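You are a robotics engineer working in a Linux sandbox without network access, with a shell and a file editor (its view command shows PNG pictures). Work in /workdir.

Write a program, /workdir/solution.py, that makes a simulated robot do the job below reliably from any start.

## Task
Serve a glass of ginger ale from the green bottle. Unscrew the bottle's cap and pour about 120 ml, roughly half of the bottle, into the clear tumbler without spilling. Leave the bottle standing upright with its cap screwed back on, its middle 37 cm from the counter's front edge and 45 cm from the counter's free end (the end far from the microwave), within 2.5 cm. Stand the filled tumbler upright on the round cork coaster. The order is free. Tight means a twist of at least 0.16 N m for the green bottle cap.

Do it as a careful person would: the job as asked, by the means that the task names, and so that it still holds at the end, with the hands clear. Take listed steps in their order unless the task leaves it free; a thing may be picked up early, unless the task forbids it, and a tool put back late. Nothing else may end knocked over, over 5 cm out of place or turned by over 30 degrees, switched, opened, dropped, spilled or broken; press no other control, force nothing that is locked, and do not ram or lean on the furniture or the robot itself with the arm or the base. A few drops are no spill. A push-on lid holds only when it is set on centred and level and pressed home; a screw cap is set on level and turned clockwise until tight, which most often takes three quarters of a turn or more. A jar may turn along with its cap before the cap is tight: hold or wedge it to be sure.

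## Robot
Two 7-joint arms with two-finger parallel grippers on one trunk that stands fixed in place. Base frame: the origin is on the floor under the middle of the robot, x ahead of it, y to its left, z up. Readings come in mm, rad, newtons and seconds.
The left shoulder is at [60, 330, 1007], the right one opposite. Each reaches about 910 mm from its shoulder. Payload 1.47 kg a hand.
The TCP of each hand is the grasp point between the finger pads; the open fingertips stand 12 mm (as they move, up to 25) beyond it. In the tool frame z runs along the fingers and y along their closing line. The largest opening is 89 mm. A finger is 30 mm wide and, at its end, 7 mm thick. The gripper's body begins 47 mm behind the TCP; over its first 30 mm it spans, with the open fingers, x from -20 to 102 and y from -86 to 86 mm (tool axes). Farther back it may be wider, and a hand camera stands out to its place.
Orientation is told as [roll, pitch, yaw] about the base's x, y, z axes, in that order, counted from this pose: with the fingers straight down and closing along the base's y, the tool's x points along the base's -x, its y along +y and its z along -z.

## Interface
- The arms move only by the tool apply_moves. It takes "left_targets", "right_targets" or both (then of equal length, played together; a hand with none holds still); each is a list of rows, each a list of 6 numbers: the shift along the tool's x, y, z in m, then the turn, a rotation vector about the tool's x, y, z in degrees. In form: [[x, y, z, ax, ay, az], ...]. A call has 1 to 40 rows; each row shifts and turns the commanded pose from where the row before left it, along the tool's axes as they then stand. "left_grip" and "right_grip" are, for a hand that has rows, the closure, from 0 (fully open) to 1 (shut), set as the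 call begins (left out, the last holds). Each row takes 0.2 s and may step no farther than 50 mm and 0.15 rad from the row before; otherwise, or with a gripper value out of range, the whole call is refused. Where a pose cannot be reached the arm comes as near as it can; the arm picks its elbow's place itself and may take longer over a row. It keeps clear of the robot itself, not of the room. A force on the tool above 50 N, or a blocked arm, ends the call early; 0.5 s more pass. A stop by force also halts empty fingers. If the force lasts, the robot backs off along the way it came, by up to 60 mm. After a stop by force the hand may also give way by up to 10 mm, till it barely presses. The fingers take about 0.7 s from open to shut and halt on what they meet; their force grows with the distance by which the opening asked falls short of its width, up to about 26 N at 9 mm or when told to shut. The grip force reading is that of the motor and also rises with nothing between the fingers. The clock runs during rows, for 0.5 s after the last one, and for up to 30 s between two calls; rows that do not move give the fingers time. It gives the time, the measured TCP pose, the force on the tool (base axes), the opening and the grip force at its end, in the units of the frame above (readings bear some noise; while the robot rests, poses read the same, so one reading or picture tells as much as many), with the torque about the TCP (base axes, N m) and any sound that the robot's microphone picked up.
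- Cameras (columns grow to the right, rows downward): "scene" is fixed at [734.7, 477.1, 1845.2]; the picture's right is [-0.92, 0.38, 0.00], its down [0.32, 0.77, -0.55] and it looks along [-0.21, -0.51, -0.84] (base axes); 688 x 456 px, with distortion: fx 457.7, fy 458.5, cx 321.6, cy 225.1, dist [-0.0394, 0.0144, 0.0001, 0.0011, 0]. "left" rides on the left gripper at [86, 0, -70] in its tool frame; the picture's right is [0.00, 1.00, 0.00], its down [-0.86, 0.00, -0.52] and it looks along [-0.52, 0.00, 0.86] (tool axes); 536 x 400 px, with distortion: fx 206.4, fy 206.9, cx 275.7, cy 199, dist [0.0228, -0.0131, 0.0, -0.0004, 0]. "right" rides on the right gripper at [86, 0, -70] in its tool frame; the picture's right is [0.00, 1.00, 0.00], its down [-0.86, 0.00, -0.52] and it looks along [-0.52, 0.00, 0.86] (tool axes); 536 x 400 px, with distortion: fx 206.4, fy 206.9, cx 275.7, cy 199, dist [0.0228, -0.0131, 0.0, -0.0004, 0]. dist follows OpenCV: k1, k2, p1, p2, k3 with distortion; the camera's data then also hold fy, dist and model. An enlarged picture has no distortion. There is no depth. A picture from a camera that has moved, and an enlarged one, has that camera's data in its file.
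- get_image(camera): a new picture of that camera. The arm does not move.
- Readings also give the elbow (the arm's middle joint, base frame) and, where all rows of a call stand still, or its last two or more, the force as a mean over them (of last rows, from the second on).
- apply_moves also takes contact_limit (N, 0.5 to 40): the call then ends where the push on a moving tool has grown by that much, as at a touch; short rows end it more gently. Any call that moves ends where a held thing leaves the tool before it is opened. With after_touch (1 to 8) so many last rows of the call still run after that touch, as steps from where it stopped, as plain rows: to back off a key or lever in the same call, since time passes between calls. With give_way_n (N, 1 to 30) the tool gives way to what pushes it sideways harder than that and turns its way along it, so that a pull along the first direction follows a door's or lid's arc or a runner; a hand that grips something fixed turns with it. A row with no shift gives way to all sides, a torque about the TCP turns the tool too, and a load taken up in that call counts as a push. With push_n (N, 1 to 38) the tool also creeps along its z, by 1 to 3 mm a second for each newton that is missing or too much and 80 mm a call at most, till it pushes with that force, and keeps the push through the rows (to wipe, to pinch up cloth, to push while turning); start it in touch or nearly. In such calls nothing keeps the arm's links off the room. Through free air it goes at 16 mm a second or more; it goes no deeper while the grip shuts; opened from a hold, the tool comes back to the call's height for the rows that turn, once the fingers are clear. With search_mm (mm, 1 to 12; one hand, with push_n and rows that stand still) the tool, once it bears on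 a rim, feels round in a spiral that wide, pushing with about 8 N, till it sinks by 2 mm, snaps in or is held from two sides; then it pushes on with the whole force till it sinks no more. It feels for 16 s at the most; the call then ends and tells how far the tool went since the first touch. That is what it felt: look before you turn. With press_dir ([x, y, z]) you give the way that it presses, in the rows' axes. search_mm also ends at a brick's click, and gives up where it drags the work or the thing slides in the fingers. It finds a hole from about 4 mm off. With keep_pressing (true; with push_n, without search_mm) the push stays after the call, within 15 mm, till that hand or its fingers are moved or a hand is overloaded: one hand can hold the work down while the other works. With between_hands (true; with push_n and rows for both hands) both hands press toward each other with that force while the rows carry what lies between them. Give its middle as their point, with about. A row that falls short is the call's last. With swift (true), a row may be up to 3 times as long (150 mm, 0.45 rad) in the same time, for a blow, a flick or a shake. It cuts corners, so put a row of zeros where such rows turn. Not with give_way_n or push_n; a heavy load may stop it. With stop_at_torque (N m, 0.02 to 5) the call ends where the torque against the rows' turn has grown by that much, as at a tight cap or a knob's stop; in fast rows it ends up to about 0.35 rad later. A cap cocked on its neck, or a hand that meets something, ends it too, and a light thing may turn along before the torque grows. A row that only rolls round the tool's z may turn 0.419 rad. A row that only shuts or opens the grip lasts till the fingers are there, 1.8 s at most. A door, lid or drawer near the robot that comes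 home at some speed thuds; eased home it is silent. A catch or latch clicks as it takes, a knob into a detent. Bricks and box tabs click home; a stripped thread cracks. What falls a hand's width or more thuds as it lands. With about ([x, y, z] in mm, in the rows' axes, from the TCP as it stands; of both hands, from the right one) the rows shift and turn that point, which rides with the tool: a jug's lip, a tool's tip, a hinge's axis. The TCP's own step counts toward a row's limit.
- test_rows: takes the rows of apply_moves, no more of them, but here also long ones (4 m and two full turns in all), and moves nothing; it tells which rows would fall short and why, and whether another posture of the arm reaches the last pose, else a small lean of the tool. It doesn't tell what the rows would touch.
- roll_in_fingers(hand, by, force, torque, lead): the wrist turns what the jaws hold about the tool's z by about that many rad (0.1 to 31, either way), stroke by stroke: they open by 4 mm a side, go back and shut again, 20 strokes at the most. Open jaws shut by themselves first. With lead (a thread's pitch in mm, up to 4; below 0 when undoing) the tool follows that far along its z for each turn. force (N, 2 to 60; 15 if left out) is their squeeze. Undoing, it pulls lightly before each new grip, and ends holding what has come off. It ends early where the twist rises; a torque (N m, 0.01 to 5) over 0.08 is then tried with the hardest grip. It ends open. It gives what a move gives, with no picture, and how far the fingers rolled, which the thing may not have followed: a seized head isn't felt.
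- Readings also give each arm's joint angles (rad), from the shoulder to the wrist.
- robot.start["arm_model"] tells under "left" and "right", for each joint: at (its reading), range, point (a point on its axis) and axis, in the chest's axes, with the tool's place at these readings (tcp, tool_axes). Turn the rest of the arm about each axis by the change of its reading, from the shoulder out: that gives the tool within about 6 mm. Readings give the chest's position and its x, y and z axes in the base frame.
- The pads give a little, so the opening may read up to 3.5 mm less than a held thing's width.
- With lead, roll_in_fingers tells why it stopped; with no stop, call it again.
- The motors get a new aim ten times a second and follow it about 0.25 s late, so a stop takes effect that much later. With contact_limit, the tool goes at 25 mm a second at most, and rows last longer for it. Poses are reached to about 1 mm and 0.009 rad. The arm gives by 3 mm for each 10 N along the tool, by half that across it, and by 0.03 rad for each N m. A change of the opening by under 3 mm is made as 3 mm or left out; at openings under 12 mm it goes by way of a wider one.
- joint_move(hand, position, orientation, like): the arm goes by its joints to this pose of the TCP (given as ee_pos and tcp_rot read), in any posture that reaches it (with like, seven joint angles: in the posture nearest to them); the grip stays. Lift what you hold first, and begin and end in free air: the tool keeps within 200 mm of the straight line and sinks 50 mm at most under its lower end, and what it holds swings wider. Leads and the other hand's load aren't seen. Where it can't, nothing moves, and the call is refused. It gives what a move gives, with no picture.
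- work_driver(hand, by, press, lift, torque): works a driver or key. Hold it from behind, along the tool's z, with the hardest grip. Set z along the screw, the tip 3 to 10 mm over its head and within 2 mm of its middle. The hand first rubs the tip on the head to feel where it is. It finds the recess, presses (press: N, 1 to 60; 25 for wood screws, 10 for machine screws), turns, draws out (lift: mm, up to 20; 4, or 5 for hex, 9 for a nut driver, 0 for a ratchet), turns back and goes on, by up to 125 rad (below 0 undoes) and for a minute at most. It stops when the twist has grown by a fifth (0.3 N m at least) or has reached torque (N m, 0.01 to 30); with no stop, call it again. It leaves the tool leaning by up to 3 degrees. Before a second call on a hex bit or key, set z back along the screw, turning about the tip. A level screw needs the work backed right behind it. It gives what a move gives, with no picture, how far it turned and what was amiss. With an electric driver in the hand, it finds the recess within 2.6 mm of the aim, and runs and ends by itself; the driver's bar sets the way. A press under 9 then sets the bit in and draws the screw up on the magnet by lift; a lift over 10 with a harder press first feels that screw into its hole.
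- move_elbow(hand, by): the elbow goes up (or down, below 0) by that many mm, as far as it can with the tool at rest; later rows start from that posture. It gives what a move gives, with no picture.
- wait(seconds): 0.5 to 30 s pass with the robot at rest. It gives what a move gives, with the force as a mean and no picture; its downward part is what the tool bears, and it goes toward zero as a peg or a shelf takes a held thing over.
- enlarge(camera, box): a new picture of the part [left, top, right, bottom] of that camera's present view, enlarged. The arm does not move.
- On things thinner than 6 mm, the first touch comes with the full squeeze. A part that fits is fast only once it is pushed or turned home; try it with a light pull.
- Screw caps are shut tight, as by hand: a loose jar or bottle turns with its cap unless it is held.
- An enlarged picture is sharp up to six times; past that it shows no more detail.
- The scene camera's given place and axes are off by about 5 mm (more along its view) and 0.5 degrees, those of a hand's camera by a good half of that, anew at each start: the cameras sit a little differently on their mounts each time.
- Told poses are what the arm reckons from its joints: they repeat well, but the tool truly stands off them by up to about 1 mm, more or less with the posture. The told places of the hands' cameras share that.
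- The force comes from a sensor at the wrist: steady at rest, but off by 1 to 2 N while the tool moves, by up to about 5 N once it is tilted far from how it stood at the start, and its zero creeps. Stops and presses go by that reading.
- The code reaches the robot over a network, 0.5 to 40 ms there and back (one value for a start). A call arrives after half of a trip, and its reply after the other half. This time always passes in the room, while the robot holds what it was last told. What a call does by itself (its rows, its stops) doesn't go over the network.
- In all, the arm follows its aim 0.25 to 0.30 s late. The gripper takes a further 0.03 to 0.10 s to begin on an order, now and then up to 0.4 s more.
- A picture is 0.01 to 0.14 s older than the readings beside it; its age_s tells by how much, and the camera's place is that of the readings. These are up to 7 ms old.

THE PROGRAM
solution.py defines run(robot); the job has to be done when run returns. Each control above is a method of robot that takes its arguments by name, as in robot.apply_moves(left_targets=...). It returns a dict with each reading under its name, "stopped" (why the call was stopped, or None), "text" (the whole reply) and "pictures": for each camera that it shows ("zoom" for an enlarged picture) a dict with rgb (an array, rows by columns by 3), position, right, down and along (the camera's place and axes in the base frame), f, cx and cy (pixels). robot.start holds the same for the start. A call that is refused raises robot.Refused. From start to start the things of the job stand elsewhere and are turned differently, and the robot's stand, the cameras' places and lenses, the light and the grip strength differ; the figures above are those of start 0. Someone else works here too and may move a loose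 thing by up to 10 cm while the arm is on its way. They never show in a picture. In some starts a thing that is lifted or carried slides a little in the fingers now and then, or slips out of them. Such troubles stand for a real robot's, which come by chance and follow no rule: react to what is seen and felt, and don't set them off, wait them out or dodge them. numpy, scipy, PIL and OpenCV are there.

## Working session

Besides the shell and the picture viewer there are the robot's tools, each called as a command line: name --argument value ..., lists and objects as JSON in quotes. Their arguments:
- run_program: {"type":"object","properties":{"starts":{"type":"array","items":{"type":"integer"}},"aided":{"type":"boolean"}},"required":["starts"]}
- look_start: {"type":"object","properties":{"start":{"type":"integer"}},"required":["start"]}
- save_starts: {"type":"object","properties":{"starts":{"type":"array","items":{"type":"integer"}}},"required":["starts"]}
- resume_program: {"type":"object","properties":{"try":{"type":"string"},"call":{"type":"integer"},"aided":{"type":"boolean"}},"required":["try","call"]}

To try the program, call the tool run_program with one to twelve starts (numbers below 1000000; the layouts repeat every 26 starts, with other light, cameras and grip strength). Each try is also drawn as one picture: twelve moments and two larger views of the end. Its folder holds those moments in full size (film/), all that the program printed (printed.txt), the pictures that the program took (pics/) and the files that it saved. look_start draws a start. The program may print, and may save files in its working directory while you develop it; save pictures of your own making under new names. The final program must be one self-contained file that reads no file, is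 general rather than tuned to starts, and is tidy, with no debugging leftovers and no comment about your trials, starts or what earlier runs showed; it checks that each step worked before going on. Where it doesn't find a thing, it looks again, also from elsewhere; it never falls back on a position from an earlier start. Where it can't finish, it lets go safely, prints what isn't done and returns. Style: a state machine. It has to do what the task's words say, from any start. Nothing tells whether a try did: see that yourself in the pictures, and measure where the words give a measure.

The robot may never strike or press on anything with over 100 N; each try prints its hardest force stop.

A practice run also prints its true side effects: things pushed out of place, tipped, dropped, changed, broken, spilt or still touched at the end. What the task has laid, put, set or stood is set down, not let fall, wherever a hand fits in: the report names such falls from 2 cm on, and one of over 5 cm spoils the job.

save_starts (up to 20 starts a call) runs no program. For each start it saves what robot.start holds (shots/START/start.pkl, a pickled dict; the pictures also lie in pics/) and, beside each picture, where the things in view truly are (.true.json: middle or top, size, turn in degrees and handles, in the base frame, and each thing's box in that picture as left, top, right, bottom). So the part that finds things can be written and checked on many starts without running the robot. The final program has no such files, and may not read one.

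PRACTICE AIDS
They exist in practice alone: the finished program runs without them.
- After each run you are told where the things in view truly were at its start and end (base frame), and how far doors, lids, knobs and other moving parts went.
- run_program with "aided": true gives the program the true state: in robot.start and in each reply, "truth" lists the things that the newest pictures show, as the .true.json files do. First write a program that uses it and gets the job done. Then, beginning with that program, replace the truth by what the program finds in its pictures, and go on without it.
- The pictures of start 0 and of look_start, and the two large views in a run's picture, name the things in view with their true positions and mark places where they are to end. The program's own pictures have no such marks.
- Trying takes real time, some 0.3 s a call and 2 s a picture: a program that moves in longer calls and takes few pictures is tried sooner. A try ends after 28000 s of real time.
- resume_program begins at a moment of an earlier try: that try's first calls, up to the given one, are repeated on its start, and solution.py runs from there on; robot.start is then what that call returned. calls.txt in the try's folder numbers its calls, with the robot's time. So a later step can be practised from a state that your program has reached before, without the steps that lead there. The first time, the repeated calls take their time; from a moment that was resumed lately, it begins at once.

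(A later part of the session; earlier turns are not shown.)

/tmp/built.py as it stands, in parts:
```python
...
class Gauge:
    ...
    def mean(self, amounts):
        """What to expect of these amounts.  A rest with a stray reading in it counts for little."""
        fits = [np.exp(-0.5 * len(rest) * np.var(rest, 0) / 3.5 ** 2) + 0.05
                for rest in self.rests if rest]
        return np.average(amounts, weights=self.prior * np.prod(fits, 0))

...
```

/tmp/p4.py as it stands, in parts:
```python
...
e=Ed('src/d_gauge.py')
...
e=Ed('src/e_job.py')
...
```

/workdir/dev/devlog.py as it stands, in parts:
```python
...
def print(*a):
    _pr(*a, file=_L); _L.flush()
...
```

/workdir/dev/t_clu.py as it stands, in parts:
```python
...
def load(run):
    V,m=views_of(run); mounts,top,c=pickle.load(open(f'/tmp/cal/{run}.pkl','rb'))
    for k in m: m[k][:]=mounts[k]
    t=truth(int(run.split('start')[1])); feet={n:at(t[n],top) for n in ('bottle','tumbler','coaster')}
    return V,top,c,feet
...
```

```bash
cd /workdir/dev; sed -n 1,400p src/e_job.py
```

```text
# ---------------------------------------------------------------------------- the job

THINGS = ("bottle", "coaster", "tumbler")
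EXTENTS = {**SIZES, "coaster": (COASTER_R, COASTER_H)}
Hold = collections.namedtuple("Hold", "name grip tare")
CapWay = collections.namedtuple("CapWay", "hand legs spot axis")

# Where the left hand looks at the counter from (place, yaw, pitch); the right one mirrors it.
# After a setback these places are shifted, so that another look is a look from elsewhere.
LOOKOUTS = [((400, 260, 1220), -90, 90), ((480, 220, 1190), 0, 90), ((600, 240, 1180), 0, 48),
            ((590, 420, 1190), 10, 48)]
SHIFTS = np.array([(0, 0, 0), (-30, 50, -15), (25, -25, 30)])

CAP_STEP, CAP_ROOM = 15.0, 200.0
MOVED_MM, PLACED_MM = 15.0, 13.0
ROW_S, LAG_S = 0.2, 0.25
MOST_SETBACKS, MOST_STEPS = 14, 120


def hull(name, foot, reach):
    """Points round the space that a thing takes up within reach of this foot."""
    radius, height = EXTENTS[name]
    ring = foot + circle(radius + reach, 16)
    return np.vstack([ring, ring + height * UP])


def worth(view, name, foot):
    """How good a view is for placing a thing: a far or a flat one magnifies the camera's errors."""
    ray = view.place - foot - (TUMBLER_H if name == "tumbler" else 0.0) * UP
    doubt = (2 + 0.006 * norm(ray)) / max(unit(ray)[2], 0.05)
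    return view.shows(hull(name, foot, 0)) - doubt / 30


def sleeve(foot, radius, *heights):
    return foot + np.vstack([circle(radius, 8) + h * UP for h in heights])


class Job:
    """The state machine.  Each state is a method that returns the next state, or None at the end.

    survey -> decide -> transfer -> decide
                     -> prepare -> transfer -> decide
                                -> right_cap (after make_room, if need be) -> decide
                                -> hold -> uncap -> pour -> put_back -> recap -> decide
                     -> inspect -> the end
    A step that fails raises Trouble, which leads to recover and from there to decide.  Where no
    plan is found, the counter is surveyed again.
    """

    def __init__(self, robot):
        self.body = Body(robot)
        self.planner = Planner(self.body.arms)
        self.gauge = Gauge()
        self.world = None
        self.lookout = 0            # at which of the lookouts the hands are, during a search
        self.held = {}              # the Hold of each hand that has the bottle or the tumbler
        self.cap = "on"             # "on" the neck, "held", "down", "missing", or "lost" for good
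        self.cap_misses = 0
        self.cap_tight = True
        self.cap_way = None         # how the cap that is held gets onto the counter
        self.served = False
        self.slid = np.zeros(2)     # how far the bottle's mouth lies off its place in the holder
        self.site = None            # where the tumbler is to be filled
        self.errand = None          # name, target and way of the next thing to carry
        self.serving = None         # where the bottle is opened, and how it is poured
        self.resting = None         # where the cap waits meanwhile
        self.setbacks = 0

    def run(self):
        state, steps = self.survey, 0
        while state:
            steps += 1
            try:
                state = state()
            except Trouble as trouble:
                print(f"{state.__name__}: {trouble}")
                self.setbacks += 1
                if state == self.give_up:
                    break
                state = {self.pour: self.put_back, self.decide: self.survey,
                         self.prepare: self.survey}.get(state, self.recover)
            if state and (self.setbacks > MOST_SETBACKS or steps > MOST_STEPS):
                state = self.give_up
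        for line in self.left_undone():
            print("Not done:", line)

    def left_undone(self):
        if not self.served:
            yield f"the pour ({self.gauge.poured:.0f} ml are in the tumbler)"
        if not self.cap_tight:
            yield "the cap is not tight on the bottle"
        if not self.world or not self.in_place("bottle"):
            yield "the bottle is not at its place"
        if not self.world or not self.in_place("tumbler"):
            yield "the tumbler is not on the coaster"

    def home(self, name):
        """Where a thing is to end."""
        return self.world.goal if name == "bottle" else self.world.feet["coaster"] + COASTER_H * UP

    def in_place(self, name):
        return norm(self.world.feet[name] - self.home(name)) < PLACED_MM

    # ------------------------------------------------------------------------ looking

    def past_bottle(self, view, name):
        """The view without what the bottle hides of another thing."""
        if name == "bottle" or not self.world:
            return view
        shape = lathed(np.vstack([BOTTLE_BODY, BOTTLE_CAP]) + (0, 5))
        for hand, (held, grip, _) in self.held.items():
            if held == "bottle":
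                place, axes = self.body.pose(hand)
                in_tool = (shape - grip.height * UP) @ aim(0.0, grip.pitch)
                return view.without(place + in_tool @ axes.T)
        return view.without(self.world.feet["bottle"] + shape)

    def find(self, name, views, low, high, z):
        views = [self.past_bottle(view, name) for view in views]
        return find_thing(name, views, low, high, z, self.cap == "on")

    def sight(self, name, camera, near, reach):
        """Where a thing stands, if an enlarged picture shows it within reach of near."""
        view = self.body.zoom(camera, hull(name, near, reach))
        foot, score = self.find(name, [view], near[:2] - reach, near[:2] + reach + 1, near[2])[0]
        if score >= 1 and name in ("tumbler", "cap") and self.world:
            z = self.world.top + COASTER_H * (norm((foot - self.world.feet["coaster"])[:2]) < 45)
            if abs(z - foot[2]) > 1:
                foot, score = self.find(name, [view], foot[:2] - 20, foot[:2] + 20, z)[0]
        return foot if score >= 1 else None

    def cameras_on(self, name, near):
        """The cameras that have a thing's place in view, the best first."""
        rated = [(worth(self.past_bottle(self.body.outlook(camera), name), name, near), camera)
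                 for camera in self.body.mounts]
        return [camera for rating, camera in sorted(rated, reverse=True) if rating > 0.2]

    def glance(self, name, camera):
        """Where a thing shows, or None.  It must not show far from where it was."""
        was = self.world.feet[name]
        for reach in (25, 120):
            foot = self.sight(name, camera, was, reach)
            if foot is not None and norm(foot - was) > MOVED_MM:
                self.world.feet[name] = foot
                raise Trouble(f"the {name} has moved by {norm(foot - was):.0f} mm")
            if foot is not None:
                return foot
        return None

    def refresh(self, name, camera):
        """Notes a thing's place anew if it shows, and gives it."""
        foot = self.glance(name, camera)
        if foot is not None:
            self.world.feet[name] = foot
        return self.world.feet[name]

    def confirm(self, name, camera):
        """Finds a thing where it was, and notes its place anew."""
        foot = self.glance(name, camera)
        if foot is None:
            raise Trouble(f"the {name} does not show where it stood")
        self.world.feet[name] = foot
        return foot

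    def look_round(self, name):
        """Makes sure, before a thing is carried, that the others have not been moved."""
        for other in THINGS:
            if other != name:
                for camera in self.cameras_on(other, self.world.feet[other])[:1]:
                    self.glance(other, camera)

    def find_again(self, name):
        """Looks for a thing near its last place, and then all over the counter."""
        for reach in (25, 120):
            for camera in self.cameras_on(name, self.world.feet[name])[:2]:
                foot = self.sight(name, camera, self.world.feet[name], reach)
                if foot is not None:
                    return foot
        return self.search(name, self.tour(), self.world.corner)

    def lookout_pose(self):
        place, yaw, pitch = LOOKOUTS[self.lookout]
        return place + SHIFTS[self.setbacks % len(SHIFTS)], yaw, pitch

    def go_to_lookout(self, number):
        """Takes both hands from one lookout to another, by way of those between."""
        while self.lookout != number:
            self.lookout += 1 if number > self.lookout else -1
            place, yaw, pitch = self.lookout_pose()
            self.body.move_both({hand: Leg(place * (1, SIDE[hand], 1), aim(SIDE[hand] * yaw, pitch))
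                                 for hand in HANDS})

    def tour(self):
        """Pictures of the counter from each lookout with each hand, in that order."""
        views, self.lookout = [], 0
        for hand in HANDS:
            self.rise(hand)
            self.body.go(hand, self.planner.posture(hand, *self.lookout_pose()))
        for number in range(len(LOOKOUTS)):
            self.go_to_lookout(number)
            views += [self.body.look(hand) for hand in HANDS]
        return views

    def search(self, name, views, corner):
        """Finds a thing anywhere on the counter, in views that begin with those of a tour.

        What does not show plainly in them is sought in enlarged pictures, from the best lookouts.
        """
        low = corner[:2] + 15
        high = np.array([corner[0] + COUNTER_DEPTH - 20, 760.0 if name == "cap" else 620.0])
        found = self.find(name, views, low, high, corner[2])
        if name in ("bottle", "coaster") and found[0][1] >= 1:
            return found[0][0]
        patches = plan_grid(np.maximum(low, (0, -600)) + 100, high - (150, 0), 200, corner[2])
        guesses = [(foot, 25) for foot, _ in found]
        guesses += [(spot, 110) for spot in patches.reshape(-1, 3).astype(float)]
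        for near, reach in guesses:
            ratings = [worth(view, name, near) for view in views[:2 * len(LOOKOUTS)]]
            for k in np.argsort(ratings)[:-3:-1]:
                self.go_to_lookout(k // 2)
                foot = self.sight(name, views[k].camera, near, reach)
                if foot is not None:
                    return foot
        raise Trouble(f"the {name} is not to be found")

    def find_cap(self):
        """Looks for the loose cap.  If it is not on the counter, it may be back on the neck."""
        feet = self.world.feet
        try:
            feet.setdefault("cap", feet["bottle"])
            feet["cap"], self.cap = self.find_again("cap"), "down"
        except Trouble as trouble:
            print(trouble)
            del feet["cap"]
            self.cap_misses += 1
            self.cap = "on" if self.cap_misses < 2 else "lost"

    def examine_cap(self, hand):
        """Sees from near where and how the loose cap lies."""
        world, foot = self.world, self.confirm("cap", hand)
        view = self.body.zoom(hand, hull("cap", foot, 10))
        world.feet["cap"], world.cap_axis = cap_attitude(view, foot, world.cap_axis)

    def look_at_mouth(self):
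        """Sees how the open bottle lies in the holder."""
        body = self.body
        view, (place, axes) = body.look(HOLDER), body.pose(HOLDER)
        upright = aim(0.0, BODY_GRIP.pitch) @ axes.T
        view.told_place = upright @ (view.told_place - place)
        view.told_axes = upright @ view.told_axes
        shift, score = neck_shift(view, -BODY_GRIP.height * UP)
        if score < 0.3 or abs(shift[0]) > 18 or abs(shift[2]) > 12:
            raise Trouble("the bottle has shifted in the fingers")
        self.slid = shift[::2]

    # ------------------------------------------------------------------------ handling

    def rise(self, hand):
        """Takes a hand up into free air."""
        top = self.world.top if self.world else COUNTER_HEIGHT
        short = top + FREE_H - self.body.pose(hand)[0][2]
        if short > 10:
            self.body.move(hand, [self.body.shifted(hand, short * UP)])

    def park(self, hand):
        self.rise(hand)
        self.body.go(hand, self.planner.parked[hand])

    def swing_in(self, hand, posture):
        """Takes the working arm to a posture, with the other one out of its way."""
        self.park(OTHER[hand])
        if not self.planner.swing_cost(self.world, hand, self.body.posture(hand), posture) < 5:
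            self.park(hand)
        self.body.go(hand, posture)

    def take(self, name, way):
        """Reaches for a thing, looking at it on the way, and grips it."""
        body, hand = self.body, way.hand
        self.swing_in(hand, way.posture)
        foot = self.confirm(name, hand)
        body.move(hand, reach_legs(self.world, name, foot, way.grip, way.first)[1:2])
        foot = self.confirm(name, hand)
        if way.grip == BODY_GRIP and self.gauge.level is None and not self.gauge.poured:
            self.gauge.see(liquid_level(body.zoom(hand, sleeve(foot, 32, 80, 140)), foot))
        self.held[hand] = Hold(name, way.grip, 0.0)
        body.move(hand, reach_legs(self.world, name, foot, way.grip, way.first)[2:], 10.0,
                  contact_limit=4.0)
        self.glance(name, hand)
        self.close(hand)

    def close(self, hand):
        self.held[hand] = self.held[hand]._replace(tare=self.body.bears(hand))
        self.body.grip(hand, 0.0)
        self.check_hold(hand)

    def holds(self, hand):
        return abs(self.body.width(hand) - self.held[hand].grip.width) < 4

    def check_hold(self, hand):
        if not self.holds(hand):
            raise Trouble(f"the {self.held[hand].name} is not in the {hand} hand as it should be")

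    def hangs(self, hand):
        """Whether the hand, and not the counter, bears the thing's weight."""
        name, _, tare = self.held[hand]
        return self.body.bears(hand) - tare > self.gauge.weight(name) / 2

    def guard(self, hand):
        """The change of force that tells that a carried thing has sunk or met something."""
        return float(np.clip(0.8 * self.gauge.weight(self.held[hand].name), 1.4, 1.8))

    def carry(self, hand, legs):
        """Carries a thing along the legs.  Where it has slipped down, it is gripped anew."""
        body, (name, grip, _) = self.body, self.held[hand]
        legs = with_dip(self.world, name, grip, [Leg(*body.pose(hand))] + legs)[1:]
        halts, aloft = 0, self.hangs(hand)
        while legs:
            start = body.pose(hand)[0]
            stopped = body.play(hand, body.rows(hand, legs[:1], 10.0, 0.1),
                                contact_limit=self.guard(hand) if aloft else 9.0)
            self.check_hold(hand)
            if not stopped:
                body.check_arrival(hand, legs[0])
            aloft = self.hangs(hand) and not (stopped and legs[0].place[2] < start[2] - 8)
            if not aloft:
                halts += 2
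                self.regrip(hand)
                place, axes = body.pose(hand)
                legs.insert(0, Leg(at(place, legs[0].place[2]), axes))
            elif stopped:
                halts += norm(body.pose(hand)[0] - start) < 8
            else:
                del legs[0]
            if halts > 6:
                raise Trouble(f"the {name} keeps slipping or meets something")

    def set_down(self, hand, foot):
        """Lowers what a hand holds till it stands at the foot."""
        body, (name, grip, _) = self.body, self.held[hand]
        leg = Leg(foot + (grip.height - 8) * UP, body.pose(hand)[1])
        for again in range(3):
            stopped = body.play(hand, body.rows(hand, [leg], 3.5, 0.1), contact_limit=3.5)
            place = body.pose(hand)[0]
            self.world.feet[name] = at(place, foot[2])
            blocked = "blocked" in (stopped or "")
            if (again and stopped and not blocked) or not self.hangs(hand):
                return
            if blocked:
                body.call("move_elbow", hand=hand, by=40.0)
        raise Trouble(f"the {name} has not touched down")

    def stand(self, hand):
        """Sets a thing down close by where it stands flat: not on the coaster's edge."""
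        body, name = self.body, self.held[hand].name
        (place, axes), coaster = body.pose(hand), self.world.feet["coaster"]
        away, clear = (place - coaster) * (1, 1, 0), COASTER_R + SIZES[name][0]
        if name == "tumbler" and norm(away) < 45:
            foot = self.home(name)
        else:
            foot = coaster + unit(away) * max(norm(away), clear)
        if norm((foot - place)[:2]) > 5:
            body.move(hand, [Leg(at(spot, place[2] + 12), axes) for spot in (place, foot)], 8.0)
        self.set_down(hand, foot)

    def regrip(self, hand):
        """Stands the held thing down, lets it settle, and grips it at the right height again."""
        body, (name, grip, _) = self.body, self.held[hand]
        self.stand(hand)
        if body.grip(hand, min(grip.width + 20, OPENING)) < grip.width + 6:
            raise Trouble(f"the {hand} hand has not opened")
        foot = self.refresh(name, hand)
        body.move(hand, [Leg(foot + grip.height * UP, body.pose(hand)[1])], 5.0, contact_limit=4.0)
        self.close(hand)

    def let_go(self, hand):
        """Opens a hand and draws it back from the thing."""
        body = self.body
        body.grip(hand, OPENING)
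        del self.held[hand]
        body.move(hand, [body.shifted(hand, -STANDOFF * body.pose(hand)[1][:, 2])], 30.0)

    def tip(self, tilts, pause=0.0, raised=0.0, **guard):
        """After a pause, tilts the bottle past these angles with its lip over the tumbler.

        Tells whether it has got there: a contact limit may end the move before.
        """
        body, tumbler = self.body, self.world.feet["tumbler"] + raised * UP
        legs = [pour_leg(tumbler, self.serving.yaw, tilt, self.slid) for tilt in tilts]
        rows = body.rows(HOLDER, legs, 28.0, 0.145)
        stopped = body.play(HOLDER, [STILL] * max(round(pause / ROW_S), 0) + rows, **guard)
        axis = body.pose(HOLDER)[1] @ aim(0.0, BODY_GRIP.pitch).T @ UP
        end = body.now["clock"] - LAG_S
        self.gauge.turn(end - ROW_S * len(rows), end, np.degrees(np.arccos(min(axis[2], 1.0))))
        self.check_hold(HOLDER)
        if not (stopped and guard):
            body.check_arrival(HOLDER, legs[-1])
        return not stopped
```

```bash
cd /workdir/dev; sed -n 400,790p src/e_job.py
```

```text
    def tip_in(self):
        """Brings the lip over the tumbler, and the bottle to a tilt at which nothing runs yet."""
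        self.confirm("tumbler", HOLDER)
        self.look_at_mouth()
        for _ in range(3):
            arrived = self.tip([22, 45] if self.gauge.tilt < 20 else [45],
                               contact_limit=self.guard(HOLDER))
            self.glance("tumbler", HOLDER)
            self.look_at_mouth()
            if arrived:
                self.tip([55])
                return
        raise Trouble("the bottle meets something as it is tilted")

    def right_bottle(self):
        """Turns a tilted bottle upright, high enough to clear the counter even if it has slid."""
        if HOLDER in self.held and self.holds(HOLDER) and self.gauge.tilt > 3:
            self.tip([tilt for tilt in (60, 45, 22, 0) if tilt < self.gauge.tilt], raised=35.0)

    def over_neck(self, outline, side):
        """Brings the capper over the bottle's neck, and finds the neck's middle.

        Two pictures, half a turn apart, cancel what is amiss with the camera's mount.
        """
        body, foot, found = self.body, self.world.feet["bottle"], []
        body.move(CAPPER, [self.neck_leg(foot, h, 90 * side) for h in (FREE_H + 10, CAP_LOOK_H)],
                  **opened(CAPPER, CAP_OPENING))
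        for k in range(2):
            if k:
                body.roll(CAPPER, side * np.pi)
            view = body.zoom(CAPPER, sleeve(foot, 28, 125, 200))
            shift, score = best_offset(edge_score([view], "glow", outline, foot), 14, 0.1)
            if score < 0.18:
                raise Trouble("the bottle's neck does not show")
            found.append(foot + shift)
        return np.mean(found, 0)

    def neck_leg(self, foot, height, slant):
        """The capper's pose over the neck, turned by slant from the middle of its wrist's range."""
        return neck_leg(foot, height, bearing(foot - self.body.arms[CAPPER].shoulder) + slant)

    def has_cap(self, hand):
        return abs(self.body.width(hand) - 2 * CAP_R) < 1.8

    def check_cap(self, hand):
        if not self.has_cap(hand):
            raise Trouble("the cap is not between the fingers")

    def pinch_cap(self, hand, yaw, pitch):
        """Looks at the loose cap from near, and grips it.  Gives the yaw that this took."""
        body, world, thought = self.body, self.world, self.world.cap_axis
        body.move(hand, [pinch_leg(world.feet["cap"], thought, yaw, pitch, CAP_HOVER_H)],
                  **opened(hand, CAP_OPENING))
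        self.examine_cap(hand)
        foot, axis = world.feet["cap"], world.cap_axis
        if axis @ thought < 0.9:
            raise Trouble("the cap lies otherwise than was thought")
        yaw += np.degrees(np.arcsin(np.cross(thought, axis)[2]))
        body.move(hand, [pinch_leg(foot, axis, yaw, pitch, 2 * CAP_R)])
        body.move(hand, [pinch_leg(foot, axis, yaw, pitch)], 5.0, contact_limit=3.0)
        body.grip(hand, 0.0)
        self.check_cap(hand)
        return yaw

    def take_cap(self, way):
        """Notes that a hand has the cap, and how it would lay it down."""
        self.cap, self.cap_way = "held", way
        self.world.feet.pop("cap", None)

    def way_to_rest(self):
        rest = self.resting
        return CapWay(CAPPER, rest.way + [pinch_leg(rest.spot, UP, rest.yaw, 90.0, CAP_LOW_H)],
                      rest.spot, UP)

    def lay_cap(self):
        """Carries the cap to its spot, lays it down, and looks how it lies."""
        body, (hand, legs, spot, axis) = self.body, self.cap_way
        place, axes = body.pose(hand)
        body.move(hand, [Leg(at(place, legs[0].place[2]), axes)] + legs, CAP_STEP)
        body.play(hand, body.rows(hand, [body.shifted(hand, -(CAP_LOW_H + 5) * UP)], 2.5, 0.1),
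                  contact_limit=2.5)
        self.check_cap(hand)
        body.grip(hand, CAP_OPENING)
        self.cap, self.world.feet["cap"], self.world.cap_axis = "down", spot, axis
        body.move(hand, [body.shifted(hand, CAP_HOVER_H * UP)], 20.0)
        self.examine_cap(hand)
        self.clear(hand)

    def clear(self, hand):
        """Takes a hand that has had the cap up into free air, and opens it there."""
        self.rise(hand)
        self.body.grip(hand, OPENING)

    def cap_gap(self):
        """How much higher the capper stands than where it grips a tight cap."""
        return self.body.pose(CAPPER)[0][2] - self.world.top - CAP_GRIP_H

    def make_safe(self):
        """Sets down what the hands hold, and takes them into free air."""
        body = self.body
        if self.cap == "held" and self.has_cap(self.cap_way.hand):
            self.lay_cap()
        elif self.cap == "held":
            self.cap = "missing"
            self.world.feet["cap"] = at(body.pose(self.cap_way.hand)[0], self.world.top)
        for hand in HANDS:
            if hand not in self.held and body.width(hand) < OPENING - 5:
                body.grip(hand, CAP_OPENING)
                self.clear(hand)
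        self.right_bottle()
        for hand in list(self.held):
            if self.holds(hand):
                self.stand(hand)
            self.let_go(hand)
        for hand in HANDS:
            self.rise(hand)

    # ------------------------------------------------------------------------ states

    def survey(self):
        """Finds the counter's corner, the clutter and the things."""
        views = self.tour()
        views += [self.body.look("scene")] if self.setbacks else self.body.first_views.values()
        top = calibrate(views, self.body.mounts)
        grid, agreement = bare_top(views, top)
        corner = find_corner(views, grid, agreement)
        feet = {name: self.search(name, views, corner) for name in THINGS}
        cap_axis = UP
        if self.cap == "down":
            feet["cap"], cap_axis = self.world.feet["cap"], self.world.cap_axis
        self.world = World(corner, find_clutter(views, grid, agreement, corner), feet, cap_axis)
        self.site = None
        return self.decide

    def send(self, name, target):
        """Plans to carry a thing to the target, if need be by way of another spot."""
        grips = [BODY_GRIP] if name == "bottle" and not self.cap_tight else GRIPS[name]
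        way = self.planner.transfer(self.world, name, target, grips)
        if way:
            self.errand = (name, target, way)
            return True
        spots = self.world.free_spots(name, (480, -200), (720, 300), 80)
        foot = self.world.feet[name]
        spots = spots[(norm(spots - foot) > 90) & (norm(spots - target) > 90)]
        for spot in spots[np.argsort(norm(spots - foot) + norm(spots - target))[:6]]:
            if self.planner.transfer(self.world.supposing(**{name: spot}), name, target, grips):
                way = self.planner.transfer(self.world, name, spot, grips)
                if way:
                    self.errand = (name, spot, way)
                    return True
        return False

    def decide(self):
        """Chooses the next step from how things stand."""
        world = self.world
        if self.served and (self.cap_tight or self.cap == "lost"):
            astray = [name for name in ("tumbler", "bottle") if not self.in_place(name)]
            if not astray:
                return self.inspect
            if any(self.send(name, self.home(name)) for name in astray):
                return self.transfer
            raise Trouble(f"there is no way to move the {astray[0]}")
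        if not self.served and (self.site is None
                                or norm(self.site - world.feet["tumbler"]) > MOVED_MM):
            self.site = next((site for site in self.planner.sites(world)
                              if norm(site - world.feet["tumbler"]) <= MOVED_MM
                              or self.send("tumbler", site)), None)
            if self.site is None:
                raise Trouble("there is no place to fill the tumbler at")
            if norm(self.site - world.feet["tumbler"]) > MOVED_MM:
                return self.transfer
        return self.prepare

    def prepare(self):
        """Gets the bottle, and a cap that lies about, to where the two hands can work on them."""
        world, planner = self.world, self.planner
        self.serving = planner.serving(world, not self.served)
        if not self.serving:
            raise Trouble("there is no way to open the bottle and pour")
        there = norm(self.serving.station - world.feet["bottle"]) < 1
        if not there and self.send("bottle", self.serving.station):
            return self.transfer
        if not there and self.cap != "down":
            raise Trouble("there is no way to fetch the bottle")
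        if there and self.cap == "down" and world.cap_axis[2] > 0.9:
            self.resting = planner.resting(world, self.serving, world.feet["cap"][None])
            if self.resting:
                return self.hold
        self.resting = planner.resting(world, self.serving)
        if not self.resting:
            raise Trouble("there is no spot for the cap to wait on")
        return self.right_cap if self.cap == "down" else self.hold

    def transfer(self):
        """Carries a thing low over the counter and stands it at its target."""
        name, target, way = self.errand
        hand = way.hand
        self.take(name, way)
        self.look_round(name)
        stops = [(self.world.feet[name], way.first), (way.via, (way.first + way.last) / 2),
                 (target, way.last)]
        self.carry(hand, carry_legs(name, way.grip, stops)[:-1])
        if target[2] > self.world.top + 1:
            self.refresh("coaster", hand)
            target = self.home(name)
            self.carry(hand, carry_legs(name, way.grip, [(target, way.last)])[:1])
        self.set_down(hand, target)
        self.let_go(hand)
        self.confirm(name, hand)
        self.rise(hand)
        return self.decide

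    def right_cap(self):
        """Brings the loose cap towards its spot, and turns it towards lying top up."""
        way = self.planner.righting(self.world, self.resting.spot)
        if not way:
            return self.make_room
        self.swing_in(way.hand, way.posture)
        yaw = self.pinch_cap(way.hand, way.yaw, way.first)
        legs = [pinch_leg(self.world.feet["cap"], self.world.cap_axis, yaw, way.first, way.over)]
        legs += [pinch_leg(way.spot, way.after, way.yaw + way.swing, way.last, over)
                 for over in (way.over, CAP_LOW_H)]
        self.take_cap(CapWay(way.hand, legs, way.spot, way.after))
        self.lay_cap()
        return self.decide

    def make_room(self):
        """Carries off the bottle or the tumbler, where it may bar the way to the loose cap."""
        feet = self.world.feet
        for gap, name in sorted((norm(feet[name] - feet["cap"]), name) for name in GRIPS):
            spots = self.world.free_spots(name, (480, -260), (760, 340), 50)
            spots = spots[(norm(spots - feet["cap"]) > CAP_ROOM + 20)
                          & (norm(spots - self.resting.spot) > CAP_ROOM / 2)]
            nearest = spots[np.argsort(norm(spots - feet[name]))[:4]]
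            if gap < CAP_ROOM and any(self.send(name, spot) for spot in nearest):
                self.transfer()
                return self.right_cap
        print("the cap lies out of reach")
        self.cap = "lost"
        return self.decide

    def hold(self):
        """The holder grips the bottle where it is to be opened."""
        self.take("bottle", self.serving)
        self.serving.station = at(self.body.pose(HOLDER)[0], self.world.top)
        return self.uncap if self.cap == "on" else self.recap if self.served else self.pour

    def uncap(self):
        """The capper unscrews the cap and lays it on the counter."""
        body = self.body
        self.cap = "on" if self.cap_tight else "missing"
        foot = self.over_neck(disc_outline(CAP_R - 0.3, CAP_TOP), 1)
        body.move(CAPPER, [self.neck_leg(foot, CAP_LOOK_H - 10, -90)])
        body.move(CAPPER, [self.neck_leg(foot, CAP_GRIP_H, -90)], 5.0, contact_limit=5.0)
        body.grip(CAPPER, 0.0)
        self.check_cap(CAPPER)
        self.cap, self.cap_tight = "on", False
        body.call("roll_in_fingers", hand=CAPPER, by=-24.0, force=40.0, lead=-THREAD_PITCH)
        if "come off" not in (body.now["stopped"] or ""):
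            raise Trouble("the cap has not come off")
        self.take_cap(self.way_to_rest())
        body.move(CAPPER, [body.shifted(CAPPER, 15 * UP)], 5.0, contact_limit=5.0)
        self.lay_cap()
        self.park(CAPPER)
        return self.recap if self.served else self.pour

    def pour(self):
        """Takes the open bottle to the tumbler, pours by steps of tilt, and weighs it again."""
        body, plan, gauge = self.body, self.serving, self.gauge
        self.look_round("bottle")
        self.carry(HOLDER, carry_legs("bottle", BODY_GRIP, [(plan.station, plan.first)])[:1]
                   + [pour_leg(self.world.feet["tumbler"], plan.yaw, 0)])
        before, full = gauge.left.copy(), body.bears(HOLDER)
        self.tip_in()
        while not self.served:
            if gauge.tilt > HOLDS[-1, 0] - 2:
                raise Trouble("the bottle has run dry")
            self.tip([max(gauge.next_tilt(), gauge.tilt + 1)])
            for _ in range(3):
                if gauge.full_at() < body.now["clock"] + 1.3:
                    break
                weight = body.bears(HOLDER)
                gauge.weigh(body.now["clock"] - 0.5, weight)
            self.served = gauge.full_at() < body.now["clock"] + 1.3
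        self.tip([60, 45], pause=gauge.full_at() - body.now["clock"] - LAG_S)
        if self.tip([22, 0], contact_limit=2.5):
            gauge.compare(before, full - body.bears(HOLDER))
        if gauge.poured < 0.8 * PORTION_ML:
            self.served = False
            raise Trouble(f"only {gauge.poured:.0f} ml have run out")
        return self.put_back

    def put_back(self):
        """Stands the open bottle where it was opened."""
        plan = self.serving
        self.check_hold(HOLDER)
        self.right_bottle()
        place, axes = self.body.pose(HOLDER)
        if norm(place - plan.station - BODY_GRIP.height * UP) > 5:
            over, _ = carry_legs("bottle", BODY_GRIP, [(plan.station, plan.first)])
            self.carry(HOLDER, [Leg(at(place, over.place[2]), axes), over])
            self.regrip(HOLDER)
        return self.recap if self.served and self.cap == "down" else self.recover

    def fetch_cap(self, foot):
        """The capper picks the cap up, and holds it over the neck.

        It grips twice, a quarter turn apart, which sets the cap in the middle of the fingers.
        """
        body, rest = self.body, self.resting
        body.move(CAPPER, [self.neck_leg(foot, CAP_LOOK_H, 0)] + rest.way[1:])
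        self.pinch_cap(CAPPER, rest.yaw, 90.0)
        body.grip(CAPPER, CAP_OPENING)
        body.roll(CAPPER, -np.radians(rest.swing))
        body.grip(CAPPER, 0.0)
        self.check_cap(CAPPER)
        self.take_cap(self.way_to_rest())
        (place, axes), via = body.pose(CAPPER), rest.way[1]
        body.move(CAPPER, [Leg(at(place, via.place[2]), axes), via]
                  + [self.neck_leg(foot, via.place[2] - foot[2], slant) for slant in (0, 90)],
                  CAP_STEP)

    def recap(self):
        """The capper feels the cap onto the neck and screws it tight; the holder lets go.

        A cap that has slid towards the fingertips is gripped anew once it sits on the neck.
        """
        body = self.body
        foot = self.over_neck(ring_outline, -1)
        self.fetch_cap(foot)
        body.move(CAPPER, [self.neck_leg(foot, CAP_GRIP_H + 17, 90)], 5.0, contact_limit=5.0)
        body.play(CAPPER, [STILL] * 2, push_n=8.0, search_mm=4.0)
        self.check_cap(CAPPER)
        self.cap = "on"
        if self.cap_gap() > 8.5:
            body.grip(CAPPER, 2 * CAP_R + 6)
            body.move(CAPPER, [self.neck_leg(foot, CAP_GRIP_H + 5.5, 90)], 2.0, contact_limit=4.0)
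            body.grip(CAPPER, 0.0)
            self.check_cap(CAPPER)
        body.play(CAPPER, [[0.0] * 5 + [15.0]] * 10, push_n=5.0)
        reply = body.call("roll_in_fingers", hand=CAPPER, by=20.0, force=40.0, lead=THREAD_PITCH,
                          torque=2 * TIGHT_NM)
        if ("torque asked" not in (reply["stopped"] or "") or reply["fingers rolled"] < 6
                or self.cap_gap() > 4.5):
            raise Trouble("the cap has not screwed home")
        self.cap_tight = True
        body.grip(CAPPER, CAP_OPENING)
        self.clear(CAPPER)
        self.park(CAPPER)
        self.let_go(HOLDER)
        self.confirm("bottle", HOLDER)
        self.rise(HOLDER)
        return self.decide

    def inspect(self):
        """With the hands clear, looks at everything once more."""
        for hand in HANDS:
            self.park(hand)
        for name in THINGS:
            self.world.feet[name] = self.find_again(name)
        return None if self.in_place("bottle") and self.in_place("tumbler") else self.decide

    def recover(self):
        """After a setback: lets go safely and looks where everything is."""
        if not self.world:
            return self.survey
        self.make_safe()
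        for name in THINGS:
            self.world.feet[name] = self.find_again(name)
        if self.cap in ("down", "missing"):
            self.find_cap()
        return self.decide

    def give_up(self):
        """Lets go of everything."""
        if self.world:
            self.make_safe()


def run(robot):
    Job(robot).run()
```

```bash
cd /workdir/dev; cat > /tmp/an.py <<'EOF'
import pickle,numpy as np
D=pickle.load(open('/tmp/coh0.pkl','rb'))+pickle.load(open('/tmp/coh1.pkl','rb'))
print(len(D))
T=[];F=[]
for r,n,cam,px,el,c in D:
    for k,d,s,vis,co in c:
        if k==3 and d<4 and vis>0.4: T.append((s,*co,vis,px,el,cam=='scene'))
        elif d>12: F.append((s,*co,vis,px,el,cam=='scene'))
T=np.array(T);F=np.array(F)
print(len(T),len(F))
for j in range(8):
    print(j,'T',np.percentile(T[:,j],[1,3,10,50]).round(2),'F',np.percentile(F[:,j],[50,90,99,99.8,100]).round(2), 'miss at F99.5',(T[:,j]<np.percentile(F[:,j],99.5)).mean().round(3))
for j in range(1,8):
  for w in (1,2,3,4):
    t=T[:,0]+w*T[:,j]; f=F[:,0]+w*F[:,j]
    print(j,w,'T',np.percentile(t,[1,3,10,50]).round(2),'F',np.percentile(f,[90,99,99.5,100]).round(2),(t<np.percentile(f,99.5)).mean().round(3))
EOF
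python3 /tmp/an.py
```

```text
851
724 2634
0 T [0.8  1.03 1.57 2.2 ] F [0.31 0.54 0.92 1.23 1.4 ] miss at F99.5 0.035
1 T [0.54 0.6  0.67 0.77] F [0.04 0.21 0.42 0.53 0.61] miss at F99.5 0.008
2 T [0.61 0.69 0.73 0.81] F [0.07 0.3  0.51 0.61 0.65] miss at F99.5 0.007
3 T [0.6  0.68 0.73 0.79] F [0.06 0.29 0.49 0.61 0.64] miss at F99.5 0.007
4 T [0.56 0.68 0.71 0.78] F [0.04 0.24 0.43 0.58 0.62] miss at F99.5 0.007
5 T [0.55 0.68 0.73 0.8 ] F [0.05 0.25 0.44 0.59 0.64] miss at F99.5 0.008
6 T [0.6  0.66 0.71 0.78] F [0.07 0.3  0.52 0.6  0.64] miss at F99.5 0.006
7 T [0.6  0.68 0.72 0.78] F [0.06 0.28 0.49 0.6  0.63] miss at F99.5 0.006
1 1 T [1.44 1.66 2.26 2.98] F [0.7  1.23 1.52 1.93] 0.018
1 2 T [1.97 2.32 2.93 3.74] F [0.88 1.62 1.95 2.45] 0.01
1 3 T [2.53 2.91 3.6  4.51] F [1.08 2.04 2.36 2.97] 0.007
1 4 T [3.1  3.5  4.26 5.29] F [1.28 2.43 2.77 3.5 ] 0.007
2 1 T [1.53 1.74 2.32 3.02] F [0.76 1.32 1.58 2.03] 0.015
2 2 T [2.16 2.48 3.05 3.82] F [1.04 1.81 2.11 2.67] 0.008
2 3 T [2.81 3.15 3.79 4.64] F [1.33 2.31 2.63 3.3 ] 0.007
2 4 T [3.46 3.86 4.54 5.45] F [1.62 2.78 3.17 3.93] 0.007
3 1 T [1.53 1.74 2.31 3.  ] F [0.75 1.3  1.56 2.03] 0.015
3 2 T [2.16 2.46 3.03 3.78] F [1.02 1.77 2.08 2.65] 0.01
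3 3 T [2.8  3.15 3.75 4.56] F [1.3  2.24 2.6  3.28] 0.007
3 4 T [3.43 3.83 4.51 5.36] F [1.6  2.68 3.1  3.9 ] 0.007
4 1 T [1.49 1.73 2.3  2.99] F [0.72 1.26 1.5  2.02] 0.011
4 2 T [2.06 2.43 3.02 3.76] F [0.94 1.63 1.92 2.63] 0.007
4 3 T [2.68 3.09 3.73 4.54] F [1.16 1.99 2.32 3.24] 0.007
4 4 T [3.32 3.82 4.47 5.32] F [1.4  2.42 2.87 3.85] 0.008
5 1 T [1.48 1.73 2.32 3.01] F [0.72 1.27 1.53 2.03] 0.012
5 2 T [2.05 2.44 3.05 3.8 ] F [0.94 1.67 1.91 2.66] 0.007
5 3 T [2.7  3.1  3.77 4.61] F [1.18 2.06 2.44 3.28] 0.008
5 4 T [3.34 3.86 4.51 5.41] F [1.43 2.49 2.87 3.91] 0.008
6 1 T [1.52 1.71 2.3  3.  ] F [0.77 1.32 1.57 2.  ] 0.015
6 2 T [2.19 2.43 3.01 3.78] F [1.04 1.8  2.11 2.59] 0.008
6 3 T [2.85 3.09 3.72 4.56] F [1.34 2.34 2.68 3.18] 0.008
6 4 T [3.5  3.73 4.43 5.34] F [1.65 2.88 3.23 3.78] 0.008
7 1 T [1.53 1.74 2.31 2.99] F [0.75 1.3  1.56 2.02] 0.015
7 2 T [2.16 2.46 3.02 3.78] F [1.01 1.77 2.07 2.64] 0.008
7 3 T [2.8  3.15 3.75 4.55] F [1.28 2.21 2.6  3.26] 0.007
7 4 T [3.43 3.81 4.48 5.33] F [1.58 2.68 3.1  3.88] 0.007
```

```bash
cd /workdir/dev; cat > /tmp/an.py <<'EOF'
import pickle,numpy as np
D=pickle.load(open('/tmp/coh0.pkl','rb'))+pickle.load(open('/tmp/coh1.pkl','rb'))
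T=[];F=[]
for r,n,cam,px,el,c in D:
    best=max(c,key=lambda e:e[2]+3*e[4][3])
    for k,d,s,vis,co in c:
        if k==3 and d<4 and vis>0.4: T.append((co[3],s,vis,px,el,cam,r,n))
        elif d>6 : F.append((co[3],s,d,vis,px,el,cam,r,n,k,best[1]))
T.sort();F.sort(reverse=True)
for t in T[:22]: print('T',*[('%.2f'%x if isinstance(x,(float,np.floating)) else x) for x in t])
for t in F[:40]: print('F',*[('%.2f'%x if isinstance(x,(float,np.floating)) else x) for x in t])
EOF
python3 /tmp/an.py
```

```text
T 0.38 0.72 1.00 0.34 0.63 scene 023_start66 105
T 0.40 1.20 0.42 0.67 0.30 right 019_start24 261
T 0.42 0.81 1.00 0.58 0.59 scene 023_start50 207
T 0.46 0.60 1.00 0.61 0.63 scene 023_start66 157
T 0.49 0.85 1.00 0.35 0.69 scene 015_start9 89
T 0.51 1.50 0.43 0.32 0.28 right 015_start12 156
T 0.54 0.94 1.00 0.36 0.60 left 023_start64 183
T 0.56 0.55 0.85 0.54 0.32 left 022_start55 194
T 0.56 1.23 0.60 0.36 0.73 right 019_start25 104
T 0.57 1.32 0.58 0.35 0.75 right 022_start40 115
T 0.58 1.85 0.40 0.32 0.30 right 019_start24 260
T 0.64 1.40 0.56 0.34 0.75 right 015_start7 99
T 0.64 1.25 0.56 0.34 0.72 right 023_start66 166
T 0.65 1.25 1.00 0.38 0.10 right 015_start2 50
T 0.65 1.76 0.60 0.36 0.72 right 022_start47 107
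T 0.65 0.95 0.82 0.33 0.32 left 022_start55 193
T 0.66 0.65 0.69 0.49 0.30 right 019_start20 171
T 0.66 0.93 0.58 0.36 0.72 right 026_start85 117
T 0.66 1.82 0.60 0.32 0.27 right 022_start59 117
T 0.67 0.96 0.58 0.36 0.72 right 026_start85 116
T 0.67 1.17 0.54 0.30 0.73 right 023_start68 115
T 0.68 2.03 1.00 0.33 0.21 right 015_start8 24
F 0.77 2.31 9.86 1.00 0.34 0.68 scene 019_start20 189 0 9.86
F 0.72 2.25 9.83 0.71 0.37 0.68 left 022_start59 21 0 9.83
F 0.72 2.58 7.19 1.00 0.35 0.15 right 022_start59 74 3 7.19
F 0.72 2.14 9.39 0.79 0.31 0.13 right 022_start8 52 0 9.39
F 0.71 1.44 7.17 1.00 0.54 0.30 right 019_start18 60 0 7.17
F 0.71 0.52 6.09 0.90 0.33 0.28 right 019_start18 113 3 10.13
F 0.71 0.97 6.43 1.00 0.37 0.57 left 025_start69 202 2 6.43
F 0.71 1.66 10.13 0.89 0.33 0.28 right 019_start18 113 0 10.13
F 0.70 1.89 6.25 0.81 0.31 0.13 right 022_start8 52 3 9.39
F 0.70 1.20 7.14 0.74 0.32 0.26 right 019_start23 220 0 7.14
F 0.69 1.64 6.16 0.54 0.32 0.31 right 019_start44 95 3 6.16
F 0.69 1.64 6.16 0.54 0.32 0.31 right 019_start44 95 0 6.16
F 0.69 2.64 8.90 1.00 0.35 0.15 right 022_start59 74 0 7.19
F 0.69 2.39 6.10 0.53 0.37 0.65 left 023_start51 21 3 6.04
F 0.69 2.40 6.04 0.53 0.37 0.65 left 023_start51 21 0 6.04
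F 0.69 2.61 6.78 1.00 0.35 0.15 right 015_start7 55 3 6.78
F 0.69 2.60 6.78 1.00 0.35 0.15 right 015_start7 55 0 6.78
F 0.68 1.16 6.15 1.00 0.90 0.59 left 022_start59 22 3 7.19
F 0.66 1.27 7.19 1.00 0.90 0.59 left 022_start59 22 0 7.19
F 0.66 1.57 7.23 0.47 0.32 0.31 right 019_start44 172 3 7.23
F 0.65 0.54 6.36 1.00 0.54 0.28 right 015_start11 88 3 6.36
F 0.62 1.02 84.88 0.33 0.22 0.83 scene 026_start80 52 1 0.31
F 0.62 0.87 9.69 0.61 0.32 0.29 right 019_start41 100 1 5.05
F 0.62 1.84 11.60 0.43 0.33 0.27 right 019_start18 195 1 11.60
F 0.62 1.72 7.34 0.32 0.31 0.25 right 015_start9 198 3 7.34
F 0.62 1.58 11.19 0.88 0.32 0.23 right 022_start64 187 0 11.19
F 0.61 1.40 16.85 1.00 0.32 0.12 right 022_start62 84 0 16.85
F 0.60 1.27 19.34 1.00 0.32 0.12 right 022_start62 64 0 19.34
F 0.59 1.23 22.95 1.00 0.40 0.09 right 019_start18 70 0 22.95
F 0.59 1.00 85.82 0.53 0.33 0.99 right 023_start58 222 1 0.50
F 0.58 1.20 26.76 1.00 0.40 0.09 right 019_start18 52 0 26.76
F 0.57 0.96 105.35 1.00 0.36 0.55 left 026_start85 64 0 1.51
F 0.57 1.07 85.68 0.40 0.33 0.65 scene 026_start79 221 1 1.29
F 0.56 0.65 111.57 0.47 0.36 0.10 right 015_start14 53 2 111.57
F 0.56 1.04 6.73 0.43 0.33 0.27 right 019_start18 195 3 11.60
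F 0.54 1.43 7.34 0.32 0.67 0.25 right 015_start9 199 3 7.34
F 0.53 0.66 31.31 1.00 0.34 0.92 left 015_start13 180 1 2.51
F 0.52 0.98 84.45 0.40 0.33 0.99 left 022_start62 19 1 2.41
F 0.51 1.26 75.17 1.00 0.35 0.69 left 023_start70 181 0 1.29
F 0.50 0.60 73.71 1.00 0.35 0.69 left 023_start70 61 0 1.33
```

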